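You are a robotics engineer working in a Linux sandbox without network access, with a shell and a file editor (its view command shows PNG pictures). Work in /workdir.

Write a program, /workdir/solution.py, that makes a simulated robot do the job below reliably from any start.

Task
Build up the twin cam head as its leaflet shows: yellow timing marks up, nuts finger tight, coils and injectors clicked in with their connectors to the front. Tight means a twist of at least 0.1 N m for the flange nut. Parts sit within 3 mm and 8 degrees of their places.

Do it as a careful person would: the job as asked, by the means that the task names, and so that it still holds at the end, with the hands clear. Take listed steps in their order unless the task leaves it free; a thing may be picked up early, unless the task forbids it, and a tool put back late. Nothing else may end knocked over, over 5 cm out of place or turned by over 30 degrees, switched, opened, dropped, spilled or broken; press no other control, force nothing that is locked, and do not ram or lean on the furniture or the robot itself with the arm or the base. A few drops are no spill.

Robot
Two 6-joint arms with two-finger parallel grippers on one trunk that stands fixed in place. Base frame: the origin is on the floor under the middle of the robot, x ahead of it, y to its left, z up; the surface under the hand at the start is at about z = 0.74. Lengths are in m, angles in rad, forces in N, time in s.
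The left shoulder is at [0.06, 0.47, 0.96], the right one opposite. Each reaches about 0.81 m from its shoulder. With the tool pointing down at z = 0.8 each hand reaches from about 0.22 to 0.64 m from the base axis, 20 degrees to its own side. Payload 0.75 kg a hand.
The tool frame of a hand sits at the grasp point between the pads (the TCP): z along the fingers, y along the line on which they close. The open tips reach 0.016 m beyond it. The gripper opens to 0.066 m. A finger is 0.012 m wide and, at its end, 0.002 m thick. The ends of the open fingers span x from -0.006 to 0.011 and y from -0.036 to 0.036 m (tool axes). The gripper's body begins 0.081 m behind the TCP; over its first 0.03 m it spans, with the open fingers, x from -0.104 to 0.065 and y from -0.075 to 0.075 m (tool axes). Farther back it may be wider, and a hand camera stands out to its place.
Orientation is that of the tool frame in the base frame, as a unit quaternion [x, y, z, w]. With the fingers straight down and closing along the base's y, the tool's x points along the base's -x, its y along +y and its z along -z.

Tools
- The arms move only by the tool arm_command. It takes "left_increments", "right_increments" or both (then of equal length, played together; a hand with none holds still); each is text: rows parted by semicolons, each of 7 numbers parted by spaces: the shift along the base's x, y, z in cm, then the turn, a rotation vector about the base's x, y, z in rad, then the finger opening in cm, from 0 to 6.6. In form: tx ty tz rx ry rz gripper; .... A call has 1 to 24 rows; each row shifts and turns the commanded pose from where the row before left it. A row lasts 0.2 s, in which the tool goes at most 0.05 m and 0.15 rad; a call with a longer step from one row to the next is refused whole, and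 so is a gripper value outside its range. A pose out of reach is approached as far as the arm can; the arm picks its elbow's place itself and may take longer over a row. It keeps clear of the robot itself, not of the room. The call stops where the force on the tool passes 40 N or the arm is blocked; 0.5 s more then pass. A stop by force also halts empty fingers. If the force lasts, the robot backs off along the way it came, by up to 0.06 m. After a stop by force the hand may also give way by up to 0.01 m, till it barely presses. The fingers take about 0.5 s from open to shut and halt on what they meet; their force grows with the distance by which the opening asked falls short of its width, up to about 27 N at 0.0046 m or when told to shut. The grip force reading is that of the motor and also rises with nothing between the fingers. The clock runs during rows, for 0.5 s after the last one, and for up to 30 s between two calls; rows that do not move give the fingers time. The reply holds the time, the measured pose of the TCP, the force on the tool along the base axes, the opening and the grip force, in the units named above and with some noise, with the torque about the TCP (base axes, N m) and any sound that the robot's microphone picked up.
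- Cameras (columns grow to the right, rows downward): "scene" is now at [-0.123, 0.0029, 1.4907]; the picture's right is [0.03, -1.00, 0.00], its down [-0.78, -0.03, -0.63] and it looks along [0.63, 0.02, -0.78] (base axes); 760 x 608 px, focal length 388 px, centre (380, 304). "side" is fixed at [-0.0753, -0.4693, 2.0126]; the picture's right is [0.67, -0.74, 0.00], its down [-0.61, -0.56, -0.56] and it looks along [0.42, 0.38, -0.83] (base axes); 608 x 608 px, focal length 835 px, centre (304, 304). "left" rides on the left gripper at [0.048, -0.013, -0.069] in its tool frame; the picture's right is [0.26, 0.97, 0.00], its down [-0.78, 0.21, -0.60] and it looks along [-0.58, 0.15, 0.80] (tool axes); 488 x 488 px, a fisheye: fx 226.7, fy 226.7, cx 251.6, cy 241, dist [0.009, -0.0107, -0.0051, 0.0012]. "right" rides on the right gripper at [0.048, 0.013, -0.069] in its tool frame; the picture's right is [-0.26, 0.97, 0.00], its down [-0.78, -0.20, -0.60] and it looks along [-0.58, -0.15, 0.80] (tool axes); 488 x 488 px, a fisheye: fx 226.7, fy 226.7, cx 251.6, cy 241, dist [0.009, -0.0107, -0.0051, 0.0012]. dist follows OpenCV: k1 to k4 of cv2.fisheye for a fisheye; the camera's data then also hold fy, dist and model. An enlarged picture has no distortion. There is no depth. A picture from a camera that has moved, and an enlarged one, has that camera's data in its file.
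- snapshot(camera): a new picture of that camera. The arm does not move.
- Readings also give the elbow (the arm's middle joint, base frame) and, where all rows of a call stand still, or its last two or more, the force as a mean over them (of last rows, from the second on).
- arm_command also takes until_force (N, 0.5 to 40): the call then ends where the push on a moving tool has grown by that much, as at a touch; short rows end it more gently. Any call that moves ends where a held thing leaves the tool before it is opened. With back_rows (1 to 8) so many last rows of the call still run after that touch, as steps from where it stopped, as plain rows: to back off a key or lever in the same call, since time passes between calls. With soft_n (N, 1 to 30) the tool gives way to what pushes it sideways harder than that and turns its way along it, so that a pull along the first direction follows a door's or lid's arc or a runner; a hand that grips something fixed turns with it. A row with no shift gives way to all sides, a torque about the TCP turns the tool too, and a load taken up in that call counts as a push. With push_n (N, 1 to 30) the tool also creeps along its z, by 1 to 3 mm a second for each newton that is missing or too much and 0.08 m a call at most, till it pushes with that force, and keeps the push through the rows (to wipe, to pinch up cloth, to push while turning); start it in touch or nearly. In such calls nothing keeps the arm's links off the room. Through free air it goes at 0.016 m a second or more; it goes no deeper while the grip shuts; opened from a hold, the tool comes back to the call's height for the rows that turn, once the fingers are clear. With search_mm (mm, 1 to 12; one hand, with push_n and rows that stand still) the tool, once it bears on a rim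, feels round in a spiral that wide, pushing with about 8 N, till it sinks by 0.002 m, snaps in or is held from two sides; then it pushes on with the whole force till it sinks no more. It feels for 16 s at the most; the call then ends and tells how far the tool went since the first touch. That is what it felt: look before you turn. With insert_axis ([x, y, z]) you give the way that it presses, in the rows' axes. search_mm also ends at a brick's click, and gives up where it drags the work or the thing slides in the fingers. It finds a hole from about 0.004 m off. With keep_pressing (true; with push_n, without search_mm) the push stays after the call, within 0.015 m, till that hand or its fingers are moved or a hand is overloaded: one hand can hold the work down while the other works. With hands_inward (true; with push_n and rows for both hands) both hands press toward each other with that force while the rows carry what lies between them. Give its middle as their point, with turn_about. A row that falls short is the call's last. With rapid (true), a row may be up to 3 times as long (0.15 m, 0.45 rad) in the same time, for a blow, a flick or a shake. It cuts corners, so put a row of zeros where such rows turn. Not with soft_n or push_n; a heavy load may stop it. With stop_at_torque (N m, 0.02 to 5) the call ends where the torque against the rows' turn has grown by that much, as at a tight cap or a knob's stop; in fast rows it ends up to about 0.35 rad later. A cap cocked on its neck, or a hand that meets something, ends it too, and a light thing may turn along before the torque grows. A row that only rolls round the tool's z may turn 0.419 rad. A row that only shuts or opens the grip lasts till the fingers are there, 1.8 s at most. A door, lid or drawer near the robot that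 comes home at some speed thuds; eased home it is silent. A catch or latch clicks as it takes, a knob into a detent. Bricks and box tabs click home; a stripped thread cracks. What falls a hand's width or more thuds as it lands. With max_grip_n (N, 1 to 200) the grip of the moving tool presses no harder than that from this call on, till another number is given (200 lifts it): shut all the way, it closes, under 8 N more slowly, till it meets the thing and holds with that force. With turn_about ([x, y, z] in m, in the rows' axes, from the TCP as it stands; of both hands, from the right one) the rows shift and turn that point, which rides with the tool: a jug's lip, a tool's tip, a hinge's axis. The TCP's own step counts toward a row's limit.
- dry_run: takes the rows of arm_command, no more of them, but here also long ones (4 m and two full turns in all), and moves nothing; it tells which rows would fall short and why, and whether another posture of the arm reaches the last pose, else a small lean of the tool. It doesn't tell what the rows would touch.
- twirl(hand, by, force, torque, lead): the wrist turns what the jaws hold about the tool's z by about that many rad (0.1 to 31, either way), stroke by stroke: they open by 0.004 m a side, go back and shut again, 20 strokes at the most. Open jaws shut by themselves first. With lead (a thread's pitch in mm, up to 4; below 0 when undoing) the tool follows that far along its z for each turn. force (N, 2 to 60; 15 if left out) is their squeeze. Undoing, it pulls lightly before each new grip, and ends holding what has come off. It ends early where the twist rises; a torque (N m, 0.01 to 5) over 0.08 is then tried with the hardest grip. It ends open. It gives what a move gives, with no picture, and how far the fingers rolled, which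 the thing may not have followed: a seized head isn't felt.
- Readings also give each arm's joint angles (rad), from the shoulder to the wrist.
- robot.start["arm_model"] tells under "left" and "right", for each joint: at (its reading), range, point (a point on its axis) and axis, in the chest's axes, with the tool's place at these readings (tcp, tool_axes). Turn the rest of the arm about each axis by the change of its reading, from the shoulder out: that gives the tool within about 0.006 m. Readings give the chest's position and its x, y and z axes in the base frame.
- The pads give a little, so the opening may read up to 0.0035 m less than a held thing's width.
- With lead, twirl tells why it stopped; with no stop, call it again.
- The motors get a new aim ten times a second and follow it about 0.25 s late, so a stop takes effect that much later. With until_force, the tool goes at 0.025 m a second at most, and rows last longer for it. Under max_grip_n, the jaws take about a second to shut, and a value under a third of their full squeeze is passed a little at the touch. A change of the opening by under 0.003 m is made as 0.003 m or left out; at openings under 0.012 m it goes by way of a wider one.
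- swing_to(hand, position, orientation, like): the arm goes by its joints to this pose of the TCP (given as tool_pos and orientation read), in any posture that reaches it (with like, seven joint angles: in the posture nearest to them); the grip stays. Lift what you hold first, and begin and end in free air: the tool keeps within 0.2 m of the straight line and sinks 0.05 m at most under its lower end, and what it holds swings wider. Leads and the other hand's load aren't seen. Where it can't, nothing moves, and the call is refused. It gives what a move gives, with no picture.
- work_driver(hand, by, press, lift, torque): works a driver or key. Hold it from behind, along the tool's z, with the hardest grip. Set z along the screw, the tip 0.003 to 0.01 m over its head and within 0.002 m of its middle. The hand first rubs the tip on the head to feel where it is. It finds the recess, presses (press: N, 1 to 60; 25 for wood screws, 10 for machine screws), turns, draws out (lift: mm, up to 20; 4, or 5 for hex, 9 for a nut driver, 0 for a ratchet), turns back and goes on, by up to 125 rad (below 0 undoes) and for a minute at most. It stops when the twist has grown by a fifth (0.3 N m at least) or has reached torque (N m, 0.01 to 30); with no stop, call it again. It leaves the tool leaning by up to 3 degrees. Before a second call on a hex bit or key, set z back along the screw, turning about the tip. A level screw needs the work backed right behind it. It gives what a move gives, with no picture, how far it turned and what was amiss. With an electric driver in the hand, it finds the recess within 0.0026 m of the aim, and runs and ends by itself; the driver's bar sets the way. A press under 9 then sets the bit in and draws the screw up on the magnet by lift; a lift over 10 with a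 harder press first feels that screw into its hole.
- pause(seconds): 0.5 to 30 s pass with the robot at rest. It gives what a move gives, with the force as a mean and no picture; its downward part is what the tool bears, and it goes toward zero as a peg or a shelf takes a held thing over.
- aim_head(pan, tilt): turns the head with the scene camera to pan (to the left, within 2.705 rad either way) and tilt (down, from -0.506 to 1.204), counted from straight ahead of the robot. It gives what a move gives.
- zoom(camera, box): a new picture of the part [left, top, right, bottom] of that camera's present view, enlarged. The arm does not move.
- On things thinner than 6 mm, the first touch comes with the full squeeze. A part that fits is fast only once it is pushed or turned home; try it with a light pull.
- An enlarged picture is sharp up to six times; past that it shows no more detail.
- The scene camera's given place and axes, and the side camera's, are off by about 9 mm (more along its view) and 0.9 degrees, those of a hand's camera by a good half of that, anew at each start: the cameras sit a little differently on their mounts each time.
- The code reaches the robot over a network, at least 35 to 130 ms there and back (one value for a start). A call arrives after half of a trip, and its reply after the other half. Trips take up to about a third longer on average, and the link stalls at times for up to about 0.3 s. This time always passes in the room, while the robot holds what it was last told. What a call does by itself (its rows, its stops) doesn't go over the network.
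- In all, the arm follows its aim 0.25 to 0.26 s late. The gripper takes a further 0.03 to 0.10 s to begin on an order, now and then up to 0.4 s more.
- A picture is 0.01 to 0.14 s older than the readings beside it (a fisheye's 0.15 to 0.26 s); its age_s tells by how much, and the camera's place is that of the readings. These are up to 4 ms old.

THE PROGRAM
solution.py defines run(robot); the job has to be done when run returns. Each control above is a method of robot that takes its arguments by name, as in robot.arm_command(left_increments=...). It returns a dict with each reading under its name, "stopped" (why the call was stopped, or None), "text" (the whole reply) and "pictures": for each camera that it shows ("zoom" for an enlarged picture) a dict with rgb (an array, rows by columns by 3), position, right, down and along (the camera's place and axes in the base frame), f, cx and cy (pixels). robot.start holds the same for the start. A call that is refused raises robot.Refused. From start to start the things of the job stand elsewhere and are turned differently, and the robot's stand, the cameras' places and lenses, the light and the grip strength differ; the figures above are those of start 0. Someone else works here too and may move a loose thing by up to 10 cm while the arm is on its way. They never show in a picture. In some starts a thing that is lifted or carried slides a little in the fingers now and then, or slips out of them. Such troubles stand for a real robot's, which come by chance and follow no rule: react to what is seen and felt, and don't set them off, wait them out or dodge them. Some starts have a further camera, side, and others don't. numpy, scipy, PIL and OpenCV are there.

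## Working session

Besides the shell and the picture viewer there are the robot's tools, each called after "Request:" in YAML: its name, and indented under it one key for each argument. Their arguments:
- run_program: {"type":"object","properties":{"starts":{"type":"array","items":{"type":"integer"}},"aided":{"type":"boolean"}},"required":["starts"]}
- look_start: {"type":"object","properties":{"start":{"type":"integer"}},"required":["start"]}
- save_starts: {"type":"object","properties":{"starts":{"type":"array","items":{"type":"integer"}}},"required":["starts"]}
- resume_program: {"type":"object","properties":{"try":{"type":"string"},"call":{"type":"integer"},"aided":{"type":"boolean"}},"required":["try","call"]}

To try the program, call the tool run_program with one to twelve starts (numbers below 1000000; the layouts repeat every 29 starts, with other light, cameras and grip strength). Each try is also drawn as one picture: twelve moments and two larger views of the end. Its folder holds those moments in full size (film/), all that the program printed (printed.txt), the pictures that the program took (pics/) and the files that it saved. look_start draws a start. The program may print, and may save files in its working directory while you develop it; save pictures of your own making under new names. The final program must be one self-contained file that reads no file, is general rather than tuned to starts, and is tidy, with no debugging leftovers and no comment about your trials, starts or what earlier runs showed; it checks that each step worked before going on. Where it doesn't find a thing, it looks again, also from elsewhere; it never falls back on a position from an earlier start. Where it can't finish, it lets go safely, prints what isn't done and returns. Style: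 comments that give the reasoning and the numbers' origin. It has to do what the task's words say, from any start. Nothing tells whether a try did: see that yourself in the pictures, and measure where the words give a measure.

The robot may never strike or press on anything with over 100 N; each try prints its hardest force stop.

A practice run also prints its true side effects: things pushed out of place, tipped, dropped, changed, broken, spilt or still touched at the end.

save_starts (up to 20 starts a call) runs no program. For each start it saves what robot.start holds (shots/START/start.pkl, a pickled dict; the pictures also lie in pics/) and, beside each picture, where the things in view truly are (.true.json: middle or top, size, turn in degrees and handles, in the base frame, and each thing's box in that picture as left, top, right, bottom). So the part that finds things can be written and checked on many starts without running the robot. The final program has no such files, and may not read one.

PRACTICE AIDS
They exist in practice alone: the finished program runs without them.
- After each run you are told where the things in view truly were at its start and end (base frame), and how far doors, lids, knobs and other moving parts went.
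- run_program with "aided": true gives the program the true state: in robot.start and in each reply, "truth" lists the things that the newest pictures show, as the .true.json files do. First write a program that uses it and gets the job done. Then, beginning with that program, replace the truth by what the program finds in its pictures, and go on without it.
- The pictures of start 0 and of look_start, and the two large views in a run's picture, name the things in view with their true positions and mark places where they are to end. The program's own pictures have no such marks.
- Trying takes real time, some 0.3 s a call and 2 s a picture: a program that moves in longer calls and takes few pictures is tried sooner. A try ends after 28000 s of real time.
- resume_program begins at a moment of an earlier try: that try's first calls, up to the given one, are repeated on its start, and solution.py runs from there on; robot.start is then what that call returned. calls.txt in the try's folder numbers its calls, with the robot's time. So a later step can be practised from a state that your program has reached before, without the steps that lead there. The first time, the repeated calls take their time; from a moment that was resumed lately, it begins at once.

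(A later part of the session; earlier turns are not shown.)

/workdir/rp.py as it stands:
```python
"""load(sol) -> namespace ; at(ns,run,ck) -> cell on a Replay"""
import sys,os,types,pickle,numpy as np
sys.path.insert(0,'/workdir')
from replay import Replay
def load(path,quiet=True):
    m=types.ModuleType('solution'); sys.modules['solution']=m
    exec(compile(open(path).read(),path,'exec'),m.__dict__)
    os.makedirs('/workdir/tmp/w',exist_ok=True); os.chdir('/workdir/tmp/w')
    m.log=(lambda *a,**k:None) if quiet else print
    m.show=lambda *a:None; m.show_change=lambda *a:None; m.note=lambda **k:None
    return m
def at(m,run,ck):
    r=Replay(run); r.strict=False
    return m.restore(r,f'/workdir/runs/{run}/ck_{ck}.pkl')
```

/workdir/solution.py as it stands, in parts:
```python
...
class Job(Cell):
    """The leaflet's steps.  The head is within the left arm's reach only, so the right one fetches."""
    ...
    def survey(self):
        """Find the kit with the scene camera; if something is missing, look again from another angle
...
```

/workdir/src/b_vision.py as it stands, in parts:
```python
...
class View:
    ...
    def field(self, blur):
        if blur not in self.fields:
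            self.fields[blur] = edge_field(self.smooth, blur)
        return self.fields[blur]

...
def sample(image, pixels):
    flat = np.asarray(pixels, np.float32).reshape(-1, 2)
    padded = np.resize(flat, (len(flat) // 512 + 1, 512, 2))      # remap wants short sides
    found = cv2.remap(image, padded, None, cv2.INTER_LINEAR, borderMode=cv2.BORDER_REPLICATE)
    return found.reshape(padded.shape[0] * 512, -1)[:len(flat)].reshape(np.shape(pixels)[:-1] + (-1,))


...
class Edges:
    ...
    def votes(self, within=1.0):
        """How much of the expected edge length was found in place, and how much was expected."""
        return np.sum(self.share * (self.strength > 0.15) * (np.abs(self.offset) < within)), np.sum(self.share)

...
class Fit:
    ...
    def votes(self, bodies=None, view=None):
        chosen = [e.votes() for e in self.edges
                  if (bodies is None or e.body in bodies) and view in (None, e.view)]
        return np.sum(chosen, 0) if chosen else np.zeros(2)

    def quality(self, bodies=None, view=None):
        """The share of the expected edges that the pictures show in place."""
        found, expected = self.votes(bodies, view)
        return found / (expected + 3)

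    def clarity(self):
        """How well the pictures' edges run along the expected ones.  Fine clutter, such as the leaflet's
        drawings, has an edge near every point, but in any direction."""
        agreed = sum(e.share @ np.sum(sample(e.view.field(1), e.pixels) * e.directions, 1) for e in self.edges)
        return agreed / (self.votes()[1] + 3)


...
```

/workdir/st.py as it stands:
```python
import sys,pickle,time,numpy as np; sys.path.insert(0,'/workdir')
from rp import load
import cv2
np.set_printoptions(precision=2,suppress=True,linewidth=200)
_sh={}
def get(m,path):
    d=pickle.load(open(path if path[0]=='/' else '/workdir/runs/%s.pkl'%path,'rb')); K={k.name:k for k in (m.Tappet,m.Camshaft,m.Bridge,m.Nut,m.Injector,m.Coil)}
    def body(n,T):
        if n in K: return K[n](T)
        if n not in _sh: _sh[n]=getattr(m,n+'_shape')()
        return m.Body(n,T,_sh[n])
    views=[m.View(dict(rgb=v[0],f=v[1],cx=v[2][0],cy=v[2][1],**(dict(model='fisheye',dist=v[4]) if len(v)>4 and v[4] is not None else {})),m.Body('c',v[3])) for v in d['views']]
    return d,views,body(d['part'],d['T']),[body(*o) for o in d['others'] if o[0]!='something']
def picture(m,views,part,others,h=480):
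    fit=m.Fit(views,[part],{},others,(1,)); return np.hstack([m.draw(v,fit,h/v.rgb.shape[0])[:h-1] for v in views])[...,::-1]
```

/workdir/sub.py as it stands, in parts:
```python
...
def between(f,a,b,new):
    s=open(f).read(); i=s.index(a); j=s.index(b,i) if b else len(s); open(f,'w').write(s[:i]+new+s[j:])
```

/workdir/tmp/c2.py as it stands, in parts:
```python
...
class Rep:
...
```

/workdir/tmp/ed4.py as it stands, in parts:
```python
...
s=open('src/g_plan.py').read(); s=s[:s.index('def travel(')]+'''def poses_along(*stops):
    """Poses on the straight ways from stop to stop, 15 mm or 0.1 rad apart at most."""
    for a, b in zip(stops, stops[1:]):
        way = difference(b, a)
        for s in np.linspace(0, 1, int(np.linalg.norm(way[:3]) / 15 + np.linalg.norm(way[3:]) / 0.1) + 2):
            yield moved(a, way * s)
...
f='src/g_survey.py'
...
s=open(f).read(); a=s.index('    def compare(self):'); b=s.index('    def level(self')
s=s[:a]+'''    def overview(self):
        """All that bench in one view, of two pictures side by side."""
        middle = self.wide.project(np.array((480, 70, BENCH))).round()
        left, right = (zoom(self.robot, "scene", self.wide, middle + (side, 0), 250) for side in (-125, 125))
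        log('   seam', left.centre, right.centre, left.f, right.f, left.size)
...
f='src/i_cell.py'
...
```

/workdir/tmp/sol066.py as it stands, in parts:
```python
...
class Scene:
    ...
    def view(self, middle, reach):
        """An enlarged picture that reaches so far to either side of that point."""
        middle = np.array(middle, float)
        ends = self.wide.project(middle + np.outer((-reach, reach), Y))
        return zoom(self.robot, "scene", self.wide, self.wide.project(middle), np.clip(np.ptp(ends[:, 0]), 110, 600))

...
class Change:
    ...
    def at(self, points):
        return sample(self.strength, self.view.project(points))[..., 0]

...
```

```bash
cd /workdir && cat src/h_parts.py src/f_look.py; cat tmp/c2.py; cat exp/base.py exp/full.py; cat mk.sh
```

```text
# ---------------------------------------------------------------- the loose parts

def hold(point, tilt, azimuth=0.0):
    """The hand's pose with the lowest spot of its pads at that point."""
    return pose(point, aim(azimuth * DEG, tilt * DEG)) @ shift(x=-4 * np.clip(tilt / 25, -1, 1))


def spins(count):
    return [turn(2 * np.pi * k / count * Z) for k in range(count)]


def flip(z):
    """End for end, about that height."""
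    return shift(z=2 * z) @ turn(np.pi * Y)


class Part(Body):
    """A loose thing, with the grasps (poses of the hand in its frame) to fetch it and to fit it."""

    turns = spins(1)        # those that leave it looking the same
    axis = Z                # about which it may roll when it lies on its side
    weight = 0.0            # in N, where the joints feel it
    height = 0.0            # of the middle of its top over its origin
    length = 0.0            # by which it reaches below its origin
    pitch = 0.0             # by which its y rises when it lies on the bench
    stage_yaw = 0.0         # how it is put down for the left hand
    lying = (2, 2, 0.3, 0.003, 0.003, 0.05)        # doubts about its pose before it is picked up
    gripped = (1, 0.5, 1, 0.02, 0.04, 0.03)        # and in the fingers
    plain = 0.6             # the least share of its edges that shows when it is there
    fetch = []
    # For when it has fallen: the range of its axis' slopes, its rolls about that axis that look much alike, the
    # leans at which it may be let go (all angles in degrees) and the heights at which it is then gripped.
    slopes, rolls, leans, waists = (0, 90), spins(1), (0,), ()
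    sides = 24              # from how many sides it can be gripped
    swerve = 360            # the range of turns on the bench in which it is then looked for
    narrow = 0              # the fingers' opening where there is little room
    placed = False          # whether it has been let go at its seat
    fallen = False          # whether it has dropped or toppled since it was last seen
    askew = False           # whether it rests otherwise than upright in its holder or on the bench
    ready = False           # whether it was last taken in a grasp that will do at its seat
    misses, tried = 0, ()   # how often a hand has come for it in vain, and in which poses

    def __init__(self, T=np.eye(4), parent=None):
        super().__init__(self.name, T, self.shape, parent)
        points = self.shape.rows[:, :3]
        self.middle = (points.min(0) + points.max(0)) / 2
        self.reach = np.linalg.norm(points - self.middle, axis=1).max()
        self.rise = min(self.reach, 55)     # how high its middle can lie over what it rests on
        self.home = self.world      # where it was last picked up
        self.origin = self.centre   # where its middle was at first
        self.before = None          # the last overview in which it lay there

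    @property
    def centre(self):
        return apply(self.world, self.middle)

    @property
    def top(self):
        return apply(self.world, self.height * Z)

    def on_bench(self, T, spot=(0, 0)):
        """Turned like T, with its middle over that spot and its lowest corner on the bench."""
        T = shift(*spot, 0) @ shift(*-apply(T, self.middle)) @ T
        return shift(z=BENCH - apply(T, self.shape.corners)[:, 2].min()) @ T

    def attitudes(self):
        """The turns in which it may have come to rest, so close that its ends are off by about 3 mm at most."""
        step = 90 / np.ceil(max(6, self.reach / 3.6))
        level = pose(matrix=np.array([self.axis, *plane_axes(self.axis)]))
        heading = np.arctan2(*(self.T[:3, :3] @ self.axis)[1::-1])
        for slope in step * np.arange(np.floor(self.slopes[0] / step), self.slopes[1] / step + 0.5) * DEG:
            for yaw in np.linspace(-0.5, 0.5, max(5, int(self.swerve * np.cos(slope) / step)), endpoint=False):
                yield turn((heading + yaw * self.swerve * DEG) * Z) @ turn(-slope * Y) @ level

    def settle(self, others):
        """A pose that is nearly upright on the bare bench is made exactly so."""
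        flat = self.on_bench(turn(azimuth_of(self.T) * Z) @ turn(self.pitch * X), self.centre[:2])
        corners = apply(flat, self.shape.corners)
        self.askew = np.abs(corners - apply(self.T, self.shape.corners)).max() > 3 or clearance(corners, others, bench=False) < 0
        self.T = self.T if self.askew else flat

    def doubts(self):
        """How far it may lie from its believed pose."""
        return np.r_[1.2, 1.2, 1.2, np.full(3, min(0.03, 1.2 / self.reach)) + 0.04 * self.axis] if self.askew else self.lying

    def agrees(self, view):
        """Whether its colours in this view fit its pose."""
        return True

    def sketch(self, views):
        """The views and the shape that serve best for a first, coarse search."""
        return views, self.shape

    def collides(self, others):
        """Whether it would lie inside another thing.  The fixtures' holes are not drawn, so there only its middle counts."""
        parts = [b for b in others if isinstance(b, Part)]
        return min(clearance(self.centre[None], others), clearance(skin(self), parts, bench=False)) < -3.5

    def keel(self, grasp):
        """The frame, in its own, whose y is the axis about which this grasp can right it."""
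        return turn((azimuth_of(grasp) if abs(grasp[2, 1]) < 0.7 else np.arctan2(grasp[1, 2], grasp[0, 2])) * Z)

    def righting_grasps(self):
        """Across its waists at any tilt and from any side; a short part also between its ends."""
        grasps = [pose(waist * Z, aim(0, tilt * DEG)) @ shift(z=deep)
                  for waist in self.waists for tilt in range(-176, 180, 8) for deep in (self.widths[0] / 8, 1)]
        if not self.length:
            grasps += [pose(self.middle, rot(way * 90 * DEG * X)) @ shift(z=deep) for way in (-1, 1) for deep in (4, 0)]
        return [S @ grasp for grasp in grasps for S in spins(self.sides)]


class Tappet(Part):
    name, shape, turns, widths, opening = "tappet", tappet_shape(), spins(24), (27.9, TAPPET_HEIGHT), 38
    height = TAPPET_HEIGHT
    lying, gripped, plain = (1.5, 1.5, 0.3, 0.005, 0.005, 0.001), (1, 1, 1, 0.04, 0.04, 0.001), 0.55
    rolls, leans, waists, narrow = [np.eye(4), flip(12)], (0, 10, 20, 90), (12,), 34
    fetch = [hold((0, 0, 12), tilt) for tilt in (0, 10, 20, 30)]
    fit = [hold((0, 0, 15), tilt) for tilt in range(10, 46, 5)]


def shaft_grasp(tilt, lean, way):
    """Across the coloured band, the fingers tipped round the shaft and leaning that way along it."""
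    along = unit((np.tan(tilt * DEG), way * np.tan(lean * DEG), -1))
    closing = way * unit(np.cross(Y, along))
    return pose((0, 2, 0), np.c_[np.cross(closing, along), closing, along]) @ shift(z=7)


class Camshaft(Part):
    name, shape, widths, opening, weight = "camshaft", camshaft_shape(), (21,), 34, 6.0
    height, axis = 10.5, Y
    pitch = 4 * DEG         # it lies on its sprocket and its last cam
    rolls, leans, swerve = [turn(angle * DEG * Y) for angle in range(0, 360, 20)], range(0, 121, 10), 100
    slopes, narrow = (-22, 26), 30
    lying, gripped, plain = (2, 2, 1, 0.01, 0.08, 0.02), (1, 1, 1, 0.04, 0.04, 0.02), 0.55
    fetch = [shaft_grasp(tilt, lean, 1) for tilt in (46, 41, 36) for lean in (0, 5, 10)]
    fit = [shaft_grasp(tilt, lean, -1) for tilt in (40, 36, 32, 28) for lean in (0, 5, 10)]

    def agrees(self, view):
        """Whether the timing mark is at its place.  It is the sprocket's one bright tooth, 12 degrees wide;
        the others only glint.  Glare may bleach it, so its hue is no help."""
        angles = np.arange(-180, 180, 2) * DEG
        radials = np.c_[np.sin(angles), 0 * angles, np.cos(angles)]
        rim = apply(self.world, 122 * Y + 29 * radials)
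        pixels = view.project(rim)
        facing = np.sum(unit(view.camera.world[:3, 3] - rim) * (radials @ self.world[:3, :3].T), 1) * view.contains(pixels)
        bright = minimum_filter1d(view.colours(pixels)[:, :2].mean(1) * (facing > 0.35), 4, mode="wrap")
        if bright.max() > 100:
            return bright[np.abs(angles) < 14 * DEG].max() > 0.9 * bright.max()
        return facing[angles == 0][0] < 0.55

    def keel(self, grasp):
        return np.eye(4)

    def righting_grasps(self):
        return [turn(tilt * DEG * Y) @ shaft_grasp(0, lean, way) for tilt in range(0, 360, 6) for lean in (0, 15) for way in (-1, 1)]


class Bridge(Part):
    name, shape, turns, widths, opening, weight = "bridge", bridge_shape(), spins(2), (18,), 32, 1.0
    height, stage_yaw, axis = BRIDGE_HEIGHT, -30 * DEG, X
    lying, gripped, plain = (2.5, 2.5, 0.5, 0.003, 0.003, 0.03), (1, 0.5, 1, 0.02, 0.04, 0.015), 0.7
    fetch = [hold((x, 0, 6), tilt) for x in (0, 20, -20) for tilt in (0, 10, 20, 30)]
    fit = [hold((x, 0, 8), tilt) for x in (0, -10, -20) for tilt in range(10, 47, 6)]
    rolls = [shift(z=9) @ turn(k * 90 * DEG * X) @ shift(z=-9) for k in range(4)]
    # Its section is square, so from 35 degrees it drops back; the lower finger then has little room.
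    slopes, leans, narrow = (0, 40), (0, 35, 90, 125, 180), 24

    def keel(self, grasp):
        return turn(90 * DEG * Z)

    def righting_grasps(self):
        return [roll @ S @ hold((x, 0, 7), tilt) for roll in self.rolls for S in self.turns
                for x in (0, 24, -24, 68, -68) for tilt in (0, 15, 30)]


def nut_grasp(tilt):
    return hold((tilt / 28, 0, 4.5), tilt)


class Nut(Part):
    name, shape, turns, widths, opening = "nut", nut_shape(), spins(6), (NUT_FLATS, 15), 26
    height, stage_yaw = NUT_HEIGHT, -30 * DEG
    # The camera sees a held nut edge on, which tells less of its distance and tilt than is known from the grasp.
    lying, gripped, plain = (2, 2, 0.3, 0.003, 0.003, 0.1), (0.3, 0.4, 1, 0.008, 0.005, 0.02), 0.55
    slopes, rolls, leans, waists, sides, narrow = (-90, 90), spins(18)[:3], (0, 10, 20, 30, 100), (7,), 12, 23
    fetch = [hold((0, 0, 5.5), tilt) for tilt in (0, 10, 20, 30)]


class Injector(Part):
    name, shape, widths, opening = "injector", injector_shape(), (17.4,), 28
    lying, gripped = (1.5, 1.5, 1, 0.02, 0.02, 0.05), (1, 0.5, 1, 0.03, 0.03, 0.03)
    length, depth = INJECTOR_LENGTH, 16.0       # how deep its tip goes in
    rolls = [S @ F for S in spins(10) for F in (np.eye(4), flip(-29))]
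    slopes, leans, waists, narrow = (-40, 90), (0, 90), (-44, -34, -18), 24
    # With steeper fingers the camera would miss its tip.
    fit = [hold((0, 0, -25), tilt, azimuth) for azimuth in (0, -12, 12) for tilt in range(25, 46, 5)]

    def sketch(self, views):
        """Its many short edges blur into each other, but its body is the one green thing about."""
        green, body = [copy.copy(view) for view in views], Shape(2)
        for view in green:
            r, g, b = np.dsplit(view.smooth, 3)
            view.smooth = np.repeat(np.clip(1000 * ((g - np.maximum(r, b)) / (g + 15) - 0.08), 0, 150), 3, 2)
        body.rod(-45.4 * Z, -11.8 * Z, 8.85)
        return green, body.done()


class Coil(Part):
    name, shape, widths, opening = "coil", coil_shape(), (21, 29.5), 43
    lying, gripped = Injector.lying, Injector.gripped
    length, depth = COIL_LENGTH, 59.5
    slopes, rolls, leans, waists, narrow = (-35, 90), spins(12), (0, 88), (-58, -32, -11), 35
    fit = [hold((0, 0, -14), tilt) for tilt in range(25, 51, 5)]


def find_camera_mount(arm):
    """Find the hand's camera from how it sees its own fingers at three openings."""
    shots = []
    for opening in (66, 40, 20):
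        arm.grip(opening)
        picture = arm.robot.zoom(camera=arm.side, box=[130, 130, 370, 370])["pictures"]["zoom"]
        shots.append((View(picture, arm.camera), [Body("finger", f.T, f.shape, arm.hand) for f in arm.fingers]))
    # The given place of the camera lies some 5 mm too near the fingertips, and up to 10 mm off that.
    steps = [shift(*s) for s in itertools.product(np.arange(-12, 12.1, 1.5), np.arange(-12, 12.1, 1.5), range(-8, 19, 2))]
    motions = arm.hand.T @ np.array(steps) @ inv(arm.hand.T)
    best = steps[np.argmax(sum(sweep(view, fingers, motions, 4) for view, fingers in shots))]
    arm.camera.T = inv(best) @ arm.camera.T
    fit = Fit(dict(shots), None, {arm.camera: [3, 3, 3] + [0.5 * DEG] * 3}, doubts=(10, 8, 6, 4, 3, 2, 1.5, 1, 1))
    return fit


def sight(arm, marks, view):
    """Find the hand from its camera's view of things whose places are known."""
    believed, doubt = arm.hand.T, arm.calibration.doubt(arm.q)
    obstacles = arm.fingers + [arm.held] * bool(arm.held)
    expected = Fit([view], marks, {}, obstacles, (1,)).votes()[1]
    if expected < 60:       # too little of them is in view
        return None
    spread = np.sqrt(np.trace(doubt[:3, :3]))
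    for k, widen in enumerate((1, 3) if spread < 10 else (1, 0.5, 0.7, 1.5, 0.3)):
        arm.hand.T = believed
        if spread * widen > 1.8:
            cast_about([view], marks, arm.hand, doubt * widen ** 2, obstacles, tries=3000 + k)
        fit = Fit([view], marks, {arm.hand: doubt * (3 * widen) ** 2}, obstacles, (5, 4, 3, 2, 1.5, 1, 1), {arm.hand: believed})
        # A few far edges would match almost anywhere: the less likely the pose, the more of them must speak for it.
        (found, shown), miss = fit.votes(), to_six(inv(believed) @ arm.hand.T)
        surprise = miss @ np.linalg.solve(doubt + fit.covariance[arm.hand], miss)
        if fit.quality() > 0.55 and shown > 0.6 * expected: log('   sighted', arm.side, k, '%.2f found %.0f surprise %.0f' % (fit.quality(), found, surprise), six(miss), 'REFUSED' * bool(surprise >= 0.3 * found))
        if fit.quality() > 0.55 and shown > 0.6 * expected and surprise < 0.3 * found:
            return fit
    arm.hand.T = believed
    return None


def likeliest(view, part, doubts, obstacles):
    """Fit a part to a hand's picture.  Where it shows poorly, other guesses get their chance: a wider
    search, other turns of a hexagon, other distances of a held part.  Returns the winning guess and its doubts."""
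    guesses, spreads = [(part.T, doubts), (part.T, 9 * doubts)], np.sqrt(np.diag(doubts))
    if spreads[5] > 0.2:
        guesses[1:] = [(part.T @ turn(angle * DEG * Z), doubts) for angle in (-20, 20)]
    if part.parent and spreads[0] > 0.5:
        ray = unit(apply(part.T, part.middle) - view.camera.T[:3, 3])
        guesses += [(shift(*ray * far) @ part.T, doubts) for far in (-3, 3, -6, 6)]
    best = (-1.0,)
    for k, (T, spread) in enumerate(guesses):
        part.T = T
        cast_about([view], [part], part, spread, obstacles, blurs=(6, 4, 2), tries=1200)
        quality = Fit([view], [part], {part: spread}, obstacles, (4, 3, 2, 1.5, 1), {part: T}).quality()
        log('   guess', k, '%.2f' % quality)
        best = max(best, (quality - 0.06 * (k > 0), part.T, T, spread), key=lambda b: b[0])
        if quality > 0.7:
            break
    part.T = best[1]
    return best[2:]
import sys,time,glob,os,pickle,cv2,numpy as np; sys.path.insert(0,'/workdir')
from rp import *
class Rep:
    def __init__(s,run):
        s.dir=run; s.L=pickle.load(open(run+'/log.pkl','rb')); s.n=0; s.Refused=KeyError
        fs=sorted((f for f in os.listdir(run+'/pics') if f.endswith('png') and not f.startswith('000_')),key=lambda f:int(f.split('_')[0]))
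        s.F=dict(zip([d['n'] for d in s.L[1:] if d['pictures']],fs))
        d=dict(s.L[0]); d['pictures']={k:dict(p,rgb=cv2.imread(f'{run}/pics/000_{k}.png')[...,::-1].copy()) for k,p in d['pictures'].items()}; s.start=d
    def __getattr__(s,name):
        if name.startswith('_'): raise AttributeError(name)
        def call(**kw):
            s.n+=1; d=dict(s.L[s.n]); assert d['call']==name,(s.n,d['call'],name)
            d['pictures']={k:dict(p,rgb=cv2.imread(f'{s.dir}/pics/{s.F[s.n]}')[...,::-1].copy()) for k,p in d['pictures'].items()}
            return d
        return call
if __name__=='__main__':
  m=load('/workdir/solution.py')
  _l=m.locate
  class Stop(Exception): pass
  def locate(plans,bodies,rests,others,allowed,*a,**k):
    if bodies[0].name!='nut': return _l(plans,bodies,rests,others,allowed,*a,**k)
    first,views=bodies[0],[p.view for p in plans]; tried=[]
    for sc,first.T in sorted((x for p in plans for x in p.candidates(bodies,rests,80)),key=lambda c:-c[0]):
        pts=m.skin(first); mid=pts.mean(0)
        if len(tried)<8 and allowed(mid) and all(np.linalg.norm(mid-p)>6 for p in tried) and not m.hidden(mid[None],views[0].camera.T[:3,3],others)[0] and m.clearance(pts,others,0,bench=False)>-2.5:
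            tried.append(mid); f=m.Fit(views,bodies,{first:m.level_doubts(first.T,3,0.1)},others,(4,2.5,1.5,1,1))
            print('   ',m.apply(m.shift(595,125,740)@m.inv(c.head.T),first.T[:3,3])[:2].round(),'s %.2f q %.2f c %.2f'%(sc,f.quality(),f.clarity()),end='\n' if len(tried)%4==0 else '')
    raise Stop
  m.locate=locate
  for run in sys.argv[1:]:
    print(run); c=m.Job(Rep('/workdir/runs/'+run))
    try: c.survey()
    except Stop: pass


def draw(view,fit,scale=1.5):
    im=cv2.resize(view.rgb,None,fx=scale,fy=scale,interpolation=cv2.INTER_CUBIC)
    for e in fit.edges:
        if e.view is not view: continue
        for p,a,o,s in zip(e.pixels,e.along,e.offset,e.strength):
            c=(0,255,0) if abs(o)<1 and s>0.15 else (255,0,255)
            p1=((p+0.5-a*1.2)*scale-0.5)*16; p2=((p+0.5+a*1.2)*scale-0.5)*16
            cv2.line(im,tuple(np.round(p1).astype(int)),tuple(np.round(p2).astype(int)),c,1,cv2.LINE_AA,4)
    return im
NSHOW=[0]; MAXBAD=[1]; DUMP=(); CELL=[None]
def show(fit,tag):
    vs=list(dict.fromkeys(e.view for e in fit.edges)); NSHOW[0]+=1; log('  [v%03d]'%NSHOW[0],end='')
    if vs and DUMP and tag in DUMP:
        v=vs[-1]; b=[e.body for e in fit.edges if e.body.name==tag and e.body in fit.free]
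        if b: pickle.dump(dict(pic=dict(rgb=v.rgb,f=v.f,cx=v.centre[0],cy=v.centre[1],dist=v.dist,model='fisheye' if v.dist is not None else ''),cam=v.camera.world,part=b[0].world,
            fingers=[f.world for a in (CELL[0].left,CELL[0].right) for f in a.fingers]),open('d%03d_%s.pkl'%(NSHOW[0],tag),'wb'))
    if vs: cv2.imwrite('v%03d_%s.jpg'%(NSHOW[0],tag),np.hstack([draw(v,fit,732/v.rgb.shape[0])[:730] for v in vs])[...,::-1])
def six(d): return np.r_[d[:3],d[3:]/DEG].round(2)
def nut_truth(c,arm,at):
    if 'truth' not in c.robot.start: return ''
    at=apply(shift(595,125,740)@inv(c.head.T),at)
    tr=[t for t in c.robot.snapshot(camera=arm.side).get('truth',[]) if 'flange nut' in t['name']]
    if not tr: return None
    t=min(tr,key=lambda t:np.linalg.norm(np.array(t['centre'])*1000-at)); return np.array(t['centre'])*1000-at,t['tilt'],t['yaw']
def film(c,tag,at,reach=120):
    v=c.scene.view(at,reach); NSHOW[0]+=1; cv2.imwrite('v%03d_%s.jpg'%(NSHOW[0],tag),v.rgb[...,::-1])
def whole(c,first=0,last=99,skip=()):
    CELL[0]=c; bad=[]
    for k,s in enumerate(c.steps()):
        if first<=k<=last and k not in skip:
            try: c.do(*s)
            except Trouble as t:
                print('FAILED',k,t); log('FAILED',k,t); bad.append(k)
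                if len(bad)>MAXBAD[0] or 8<=k<=11: break
                s[1].placed=True
            checkpoint(c,'s%02d'%k)
    c.leave(); film(c,'end',c.head.T[:3,3]+100*Z,170); print('ALL DONE' if not bad else 'NOT DONE',bad)
def truth_of(c,part):
    if 'truth' not in c.robot.start: return ''
    at=apply(shift(595,125,740)@inv(c.head.T),part.centre); key={'camshaft':'camshaft','tappet':'tappet','bridge':'bridge','nut':'flange nut'}.get(part.name,part.name)
    r=c.robot.snapshot(camera='scene'); NSHOW[0]+=1; cv2.imwrite('v%03d_trouble.jpg'%NSHOW[0],np.asarray(r['pictures']['scene']['rgb'])[...,::-1])
    tr=sorted([t for t in r.get('truth',[]) if key in t['name']],key=lambda t:np.linalg.norm(np.array(t['centre'])*1000-at))[:2]
    return 'v%03d'%NSHOW[0],at.round(),[(np.array(t['centre'])*1000,t['tilt'],t['yaw']) for t in tr]
def report(t): pass
def dump_case(c,wanted,overview):
    if any(p.fallen for p in c.parts()):
        c.case=dict(wanted=wanted,overview=overview); checkpoint(c,'case%d'%c.robot.n); del c.case
def _gs(s): return {k:v for k,v in s.__dict__.items() if k not in('smooth','fields')}
def dump_site(c,part,views,middle,loose):
    n=c.robot.n; others=c.others(*[b for b in c.parts() if b.fallen]); truth=c.robot.snapshot(camera='scene').get('truth')
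    pickle.dump(dict(part=part.name,T=part.T,middle=middle,loose=loose,head=c.head.T,truth=truth,others=[(b.name,b.T) for b in others],views=[(v.rgb,v.f,v.centre,v.camera.T,v.dist) for v in views]),open('site%d.pkl'%n,'wb')); log('   [site%d]'%n,end='')
def experiment(robot):
    c=Job(robot); c.survey(); c.calibrate(); checkpoint(c,'cal'); whole(c)
#!/bin/bash
# mk.sh exp/eN.py : sources up to y_, the experiment and the logging wrapper
cd /workdir; cat src/[a-y]_*.py "$@" logwrap.py > solution.py; python3 -m py_compile solution.py
```

```bash
cd /workdir && cat tmp/rs2.py; cat tmp/rs.py; python3 - <<'E'
import pickle
R=pickle.load(open('tmp/rsB.pkl','rb'))
print(type(R),len(R)); print(R[0] if isinstance(R,list) else list(R.items())[0])
E
```

```text
import sys,glob,os; sys.path.insert(0,'/workdir')
from st import *
m=load('/workdir/tmp/sol066.py')
R={}
for k in (0,1): R.update(pickle.load(open('/workdir/tmp/rsA%d.pkl'%k,'rb')))
for f,r in R.items():
    if r['q']<0.3: continue
    d,views,part,others=get(m,f); part.T=r['T']
    fit=m.Fit(views,[part],dict.fromkeys([v.camera for v in views],(1,1,1,0,0,0)),others,(5,3,1.5,1,1))
    cs=[];sh=[];hit=[];per=[]
    for e in fit.edges:
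        nx,ny=e.across.T; c=np.sum(m.sample(e.view.field(1),e.pixels)*np.stack([nx*nx-ny*ny,2*nx*ny],1),1)
        cs.append(c); sh.append(e.share); hit.append((e.strength>0.15)*(abs(e.offset)<1)); per.append((c@e.share/(e.share.sum()+3),e.share.sum()))
    cs,sh,hit=map(np.concatenate,(cs,sh,hit))
    r.update(c=cs@sh/(sh.sum()+3),b=(hit*(cs>0.3))@sh/(sh.sum()+3),n=sh.sum(),per=per)
pickle.dump(R,open('/workdir/tmp/rsB.pkl','wb'))
import sys,glob,os; sys.path.insert(0,'/workdir')
from st import *
m=load(sys.argv[1]); out=sys.argv[2]; k=int(sys.argv[3]); kinds=sys.argv[4].split(',')
fs=sorted(glob.glob('/workdir/runs/06[1-6]*/site*.pkl'))+sorted(glob.glob('/workdir/runs/060*/site*.pkl'))[::3]
R={}
for f in fs[k::2]:
    d,views,part,others=get(m,f)
    if part.name not in kinds or len(views)<2: continue
    t=time.time(); tr=m.recognise(views,part,d['middle'],d['loose'],others); part.T=tr.T
    at=m.apply(m.shift(595,125,740)@m.inv(d['head']),part.centre); key={'nut':'flange nut'}.get(part.name,part.name)
    ds=[np.linalg.norm(np.array(x['centre'])*1000-at) for x in d['truth'] or [] if key in x['name']]
    R[f]=dict(T=tr.T,q=tr.quality,e=tr.evidence,off=min(ds) if ds else None,name=part.name,at=at,t=time.time()-t)
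    pickle.dump(R,open(f'{out}{k}.pkl','wb'))
<class 'dict'> 466
('/workdir/runs/061_start64/site103.pkl', {'T': array([[-3.71325650e-01, -4.92805006e-02,  9.27193989e-01,
         4.16874161e+02],
       [-9.21277110e-01, -1.04782317e-01, -3.74525236e-01,
         3.24425534e+02],
       [ 1.15610326e-01, -9.93273426e-01, -6.49263519e-03,
         7.48884592e+02],
       [ 0.00000000e+00,  0.00000000e+00,  0.00000000e+00,
         1.00000000e+00]]), 'q': np.float64(0.7022687164264906), 'e': np.float64(229.9090099230593), 'off': None, 'name': 'injector', 'at': array([390.30971266, 344.49902603, 748.3298652 ]), 't': 3.2319817543029785, 'c': np.float64(0.5054928505384952), 'b': np.float64(0.5961244240246864), 'n': np.float64(463.66621488980536), 'per': [(np.float64(0.4881781389408257), np.float64(154.33882243282818)), (np.float64(0.5038786646280443), np.float64(141.51400159687228)), (np.float64(0.5050513845382639), np.float64(167.81339086010482))]})
```

```bash
cd /workdir && python3 - <<'E'
import pickle,numpy as np
R=pickle.load(open('tmp/rsB.pkl','rb'))
for name in ('nut','tappet','bridge','camshaft','injector','coil'):
    rs=[(r['q'],r['c'],r['off'],f,r['at']) for f,r in R.items() if r['name']==name and 'c' in r and r['q']>0.38]
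    print(name,len(rs))
    print('  '+'; '.join('%.2f/%.2f/%s'%(q,c,('%.0f'%o if o is not None else ('L' if at[0]>725 else '?'))) for q,c,o,f,at in sorted(rs,key=lambda x:x[1])[:45]))
E
```

```text
nut 89
  0.54/0.15/L; 0.68/0.15/L; 0.59/0.21/L; 0.57/0.21/L; 0.71/0.21/L; 0.43/0.23/L; 0.43/0.24/L; 0.58/0.27/L; 0.48/0.28/L; 0.69/0.30/L; 0.40/0.30/?; 0.45/0.31/?; 0.45/0.32/?; 0.46/0.33/?; 0.39/0.34/?; 0.44/0.34/L; 0.46/0.35/?; 0.75/0.35/L; 0.44/0.35/?; 0.46/0.35/?; 0.56/0.36/L; 0.54/0.36/L; 0.43/0.37/?; 0.43/0.37/?; 0.44/0.38/?; 0.46/0.38/?; 0.47/0.38/?; 0.44/0.38/?; 0.46/0.38/?; 0.47/0.39/?; 0.47/0.39/?; 0.64/0.40/?; 0.46/0.41/?; 0.45/0.41/?; 0.65/0.44/1; 0.51/0.45/2; 0.61/0.50/?; 0.69/0.50/1; 0.67/0.51/1; 0.51/0.54/?; 0.66/0.54/2; 0.70/0.54/2; 0.61/0.55/1; 0.64/0.55/1; 0.64/0.56/1
tappet 41
  0.40/0.25/177; 0.42/0.25/322; 0.39/0.29/L; 0.50/0.38/42; 0.39/0.40/55; 0.49/0.41/298; 0.48/0.44/41; 0.82/0.46/1; 0.64/0.47/48; 0.70/0.48/1; 0.70/0.49/0; 0.73/0.50/?; 0.80/0.50/?; 0.69/0.50/1; 0.72/0.50/1; 0.72/0.51/1; 0.68/0.51/1; 0.72/0.51/1; 0.81/0.53/1; 0.76/0.53/1; 0.73/0.54/1; 0.78/0.54/1; 0.82/0.55/1; 0.66/0.56/?; 0.78/0.56/?; 0.87/0.57/1; 0.86/0.57/1; 0.84/0.57/1; 0.88/0.58/0; 0.83/0.60/1; 0.81/0.61/0; 0.86/0.62/1; 0.75/0.62/1; 0.80/0.63/0; 0.75/0.63/1; 0.85/0.63/1; 0.78/0.64/0; 0.84/0.64/1; 0.86/0.64/0; 0.83/0.65/0; 0.88/0.65/1
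bridge 34
  0.59/0.49/20; 0.58/0.53/5; 0.67/0.53/6; 0.72/0.55/5; 0.73/0.60/4; 0.58/0.62/3; 0.62/0.63/2; 0.69/0.64/3; 0.77/0.65/2; 0.81/0.65/1; 0.92/0.65/1; 0.80/0.69/1; 0.86/0.69/?; 0.84/0.69/1; 0.87/0.70/1; 0.75/0.70/?; 0.88/0.70/1; 0.80/0.70/2; 0.83/0.71/1; 0.92/0.71/1; 0.85/0.71/1; 0.73/0.71/2; 0.89/0.72/1; 0.94/0.72/1; 0.81/0.73/1; 0.82/0.73/1; 0.85/0.73/1; 0.91/0.73/1; 0.89/0.74/1; 0.88/0.74/1; 0.85/0.75/1; 0.95/0.75/1; 0.87/0.75/1; 0.95/0.83/1
camshaft 36
  0.52/0.26/6; 0.79/0.37/8; 0.77/0.39/8; 0.81/0.39/8; 0.81/0.39/9; 0.73/0.39/9; 0.82/0.39/9; 0.82/0.39/9; 0.82/0.39/7; 0.81/0.40/9; 0.74/0.40/7; 0.79/0.40/9; 0.78/0.40/7; 0.76/0.40/8; 0.83/0.40/8; 0.80/0.40/9; 0.82/0.40/8; 0.82/0.40/7; 0.79/0.41/9; 0.79/0.41/9; 0.77/0.41/?; 0.79/0.42/8; 0.78/0.42/8; 0.78/0.42/?; 0.77/0.42/8; 0.80/0.43/8; 0.81/0.43/8; 0.81/0.43/9; 0.81/0.43/8; 0.84/0.43/8; 0.82/0.43/8; 0.78/0.43/7; 0.82/0.43/8; 0.84/0.44/8; 0.83/0.45/8; 0.79/0.46/7
injector 69
  0.57/0.19/?; 0.69/0.33/?; 0.68/0.38/?; 0.71/0.40/?; 0.59/0.41/?; 0.65/0.41/?; 0.72/0.43/?; 0.72/0.43/?; 0.74/0.44/?; 0.73/0.44/?; 0.73/0.44/?; 0.78/0.44/?; 0.75/0.44/?; 0.74/0.44/?; 0.70/0.46/?; 0.71/0.46/?; 0.69/0.46/?; 0.66/0.46/?; 0.67/0.47/?; 0.66/0.48/?; 0.69/0.48/?; 0.65/0.49/?; 0.71/0.49/?; 0.72/0.50/?; 0.71/0.50/?; 0.71/0.50/?; 0.70/0.50/?; 0.71/0.50/?; 0.71/0.50/?; 0.72/0.50/?; 0.72/0.50/?; 0.72/0.50/?; 0.71/0.50/?; 0.69/0.51/?; 0.70/0.51/?; 0.70/0.51/?; 0.71/0.51/?; 0.69/0.51/?; 0.68/0.51/?; 0.68/0.51/?; 0.70/0.51/?; 0.70/0.51/?; 0.69/0.51/?; 0.73/0.51/?; 0.69/0.52/?
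coil 40
  0.49/0.27/?; 0.51/0.30/?; 0.74/0.47/L; 0.71/0.48/?; 0.71/0.48/?; 0.76/0.48/?; 0.66/0.48/?; 0.74/0.48/?; 0.65/0.49/?; 0.73/0.49/?; 0.67/0.49/?; 0.74/0.51/?; 0.75/0.53/?; 0.67/0.53/?; 0.69/0.53/?; 0.70/0.54/?; 0.70/0.54/?; 0.83/0.54/?; 0.71/0.54/?; 0.72/0.55/?; 0.71/0.55/?; 0.71/0.58/?; 0.77/0.58/?; 0.70/0.60/?; 0.76/0.61/?; 0.79/0.61/?; 0.72/0.62/?; 0.76/0.63/?; 0.78/0.64/?; 0.77/0.64/?; 0.77/0.64/?; 0.78/0.64/?; 0.78/0.64/?; 0.79/0.65/?; 0.85/0.66/?; 0.83/0.68/?; 0.82/0.69/?; 0.84/0.70/?; 0.81/0.71/?; 0.85/0.72/?
```

```bash
cd /workdir && cp -r src old/src_066 && python3 - <<'E'
from sub import *
between('src/b_vision.py','    def clarity(self):','\n\n\ndef sweep','''    def likeness(self, crisp):
        """The quality, marked down where the pictures' edges run along the expected ones less well than `crisp`.
        Fine clutter, such as the leaflet's drawings, has an edge near every point, but in any direction."""
        agreed = sum(e.share @ np.sum(sample(e.view.field(1), e.pixels) * e.directions, 1) for e in self.edges)
        return self.quality() * np.clip(agreed / (self.votes()[1] + 3) / crisp, 0, 1) ** 3''')
E
cat sub.py; grep -n "likeness" -B3 -A8 src/b_vision.py
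```

```text
def sub(f,a,b):
    s=open(f).read(); assert s.count(a)==1,(f,a,s.count(a)); open(f,'w').write(s.replace(a,b))
def between(f,a,b,new):
    s=open(f).read(); i=s.index(a); j=s.index(b,i) if b else len(s); open(f,'w').write(s[:i]+new+s[j:])
334-        found, expected = self.votes(bodies, view)
335-        return found / (expected + 3)
336-
337:    def likeness(self, crisp):
338-        """The quality, marked down where the pictures' edges run along the expected ones less well than `crisp`.
339-        Fine clutter, such as the leaflet's drawings, has an edge near every point, but in any direction."""
340-        agreed = sum(e.share @ np.sum(sample(e.view.field(1), e.pixels) * e.directions, 1) for e in self.edges)
341-        return self.quality() * np.clip(agreed / (self.votes()[1] + 3) / crisp, 0, 1) ** 3
342-
343-
344-def sweep(view, bodies, motions, blur, obstacles=()):
345-    """How well the picture shows the bodies after each of these small motions in the room."""
```

```bash
cd /workdir && ./mk.sh exp/base.py exp/full.py && cat > tmp/c3.py <<'E'
import sys; sys.path.insert(0,'/workdir'); sys.path.insert(0,'/workdir/tmp')
from c2 import *
m=load('/workdir/solution.py')
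def clar(f): return sum(e.share @ np.sum(m.sample(e.view.field(1), e.pixels) * e.directions, 1) for e in f.edges)/(f.votes()[1]+3)
_F=m.Fit; on=[0]
class F(_F):
    def __init__(s,*a,**k):
        super().__init__(*a,**k)
        if on[0]: print('%.2f/%.2f'%(s.quality(),clar(s)),end=' ')
m.Fit=F
_l=m.locate
def locate(plans,bodies,*a,**k):
    print('   ',bodies[0].name,end=' '); on[0]=1; r=_l(plans,bodies,*a,**k); on[0]=0; print('-> %.2f'%r,bodies[0].T[:2,3].round()); return r
m.locate=locate
for run in sys.argv[1:]:
    print(run); c=m.Job(Rep('/workdir/runs/'+run))
    try: c.survey()
    except AssertionError as e: print('A',e)
E
ls runs | grep ^066; time python3 tmp/c3.py 066_start117 066_start34 066_start90 2>&1 | grep -v "^level\|^found\|^band\|seam"
```

```text
066_start101
066_start116
066_start117
066_start118
066_start119
066_start34
066_start89
066_start90
066_start93
066_start117
    head 0.86/0.73 0.33/0.24 0.29/0.22 -> 0.86 [576. 139.]
    tray 0.93/0.71 0.60/0.47 0.64/0.49 -> 0.93 [538. 411.]
    stand 0.84/0.60 0.36/0.18 0.37/0.23 -> 0.84 [643. 411.]
    cradle 0.90/0.46 0.46/0.20 0.21/0.05 -> 0.90 [ 641. -178.]
    bridge 0.98/0.78 0.95/0.73 0.58/0.49 0.24/0.40 0.48/0.52 -> 0.98 [ 546. -131.]
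    bridge 0.95/0.73 0.58/0.49 0.24/0.40 0.47/0.36 0.45/0.32 -> 0.95 [ 420. -150.]
    nut 0.67/0.47 0.65/0.47 0.68/0.47 0.64/0.42 0.30/0.07 -> 0.68 [ 361. -281.]
    nut 0.67/0.47 0.65/0.47 0.64/0.42 0.30/0.07 0.34/0.16 -> 0.67 [ 533. -238.]
    nut 0.65/0.47 0.64/0.42 0.30/0.07 0.34/0.16 0.32/0.20 -> 0.65 [ 532. -290.]
    nut 0.64/0.42 0.30/0.07 0.34/0.16 0.32/0.20 0.64/0.21 -> 0.64 [740. 410.]
066_start34
    head 0.86/0.74 0.34/0.23 0.30/0.22 -> 0.86 [590. 126.]
    tray 0.91/0.68 0.60/0.45 0.63/0.45 -> 0.91 [553. 402.]
    stand 0.88/0.62 0.37/0.25 0.37/0.24 -> 0.88 [658. 401.]
    cradle 0.88/0.43 0.46/0.20 0.38/0.12 -> 0.88 [ 646. -188.]
    bridge 0.92/0.69 0.89/0.69 0.45/0.35 0.50/0.39 0.54/0.41 -> 0.92 [445. -70.]
    bridge 0.89/0.69 0.45/0.35 0.50/0.39 0.54/0.41 0.52/0.42 -> 0.89 [ 511. -112.]
    nut 0.69/0.44 0.51/0.41 0.72/0.50 0.66/0.47 0.41/0.18 -> 0.72 [ 547. -221.]
    nut 0.69/0.44 0.51/0.41 0.66/0.47 0.41/0.18 0.20/0.05 -> 0.69 [ 496. -221.]
    nut 0.51/0.41 0.66/0.47 0.41/0.18 0.20/0.05 0.14/0.07 -> 0.66 [ 405. -130.]
    nut 0.51/0.41 0.41/0.18 0.20/0.05 0.14/0.07 0.25/0.16 -> 0.51 [ 501. -341.]
066_start90
    head 0.81/0.74 0.33/0.23 0.25/0.21 -> 0.81 [600. 145.]
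    tray 0.94/0.72 0.63/0.48 0.65/0.49 -> 0.94 [554. 416.]
    stand 0.86/0.63 0.35/0.19 0.37/0.25 -> 0.86 [658. 416.]
    cradle 0.88/0.45 0.43/0.18 0.31/0.10 -> 0.88 [ 655. -173.]
    bridge 0.97/0.76 0.98/0.77 0.44/0.37 0.38/0.34 0.56/0.45 -> 0.98 [ 428. -133.]
    bridge 0.97/0.76 0.44/0.37 0.38/0.34 0.56/0.45 0.26/0.17 -> 0.97 [ 487. -109.]
    nut 0.71/0.51 0.72/0.47 0.69/0.51 0.72/0.44 0.49/0.19 -> 0.72 [ 499. -311.]
    nut 0.71/0.51 0.72/0.47 0.69/0.51 0.49/0.19 0.46/0.19 -> 0.72 [ 564. -277.]
    nut 0.71/0.51 0.69/0.51 0.49/0.19 0.46/0.19 0.41/0.13 -> 0.71 [ 566. -166.]
    nut 0.69/0.51 0.49/0.19 0.46/0.19 0.41/0.13 0.49/0.16 -> 0.69 [ 475. -265.]
real	0m26.316s
user	0m28.517s
sys	0m0.310s
```

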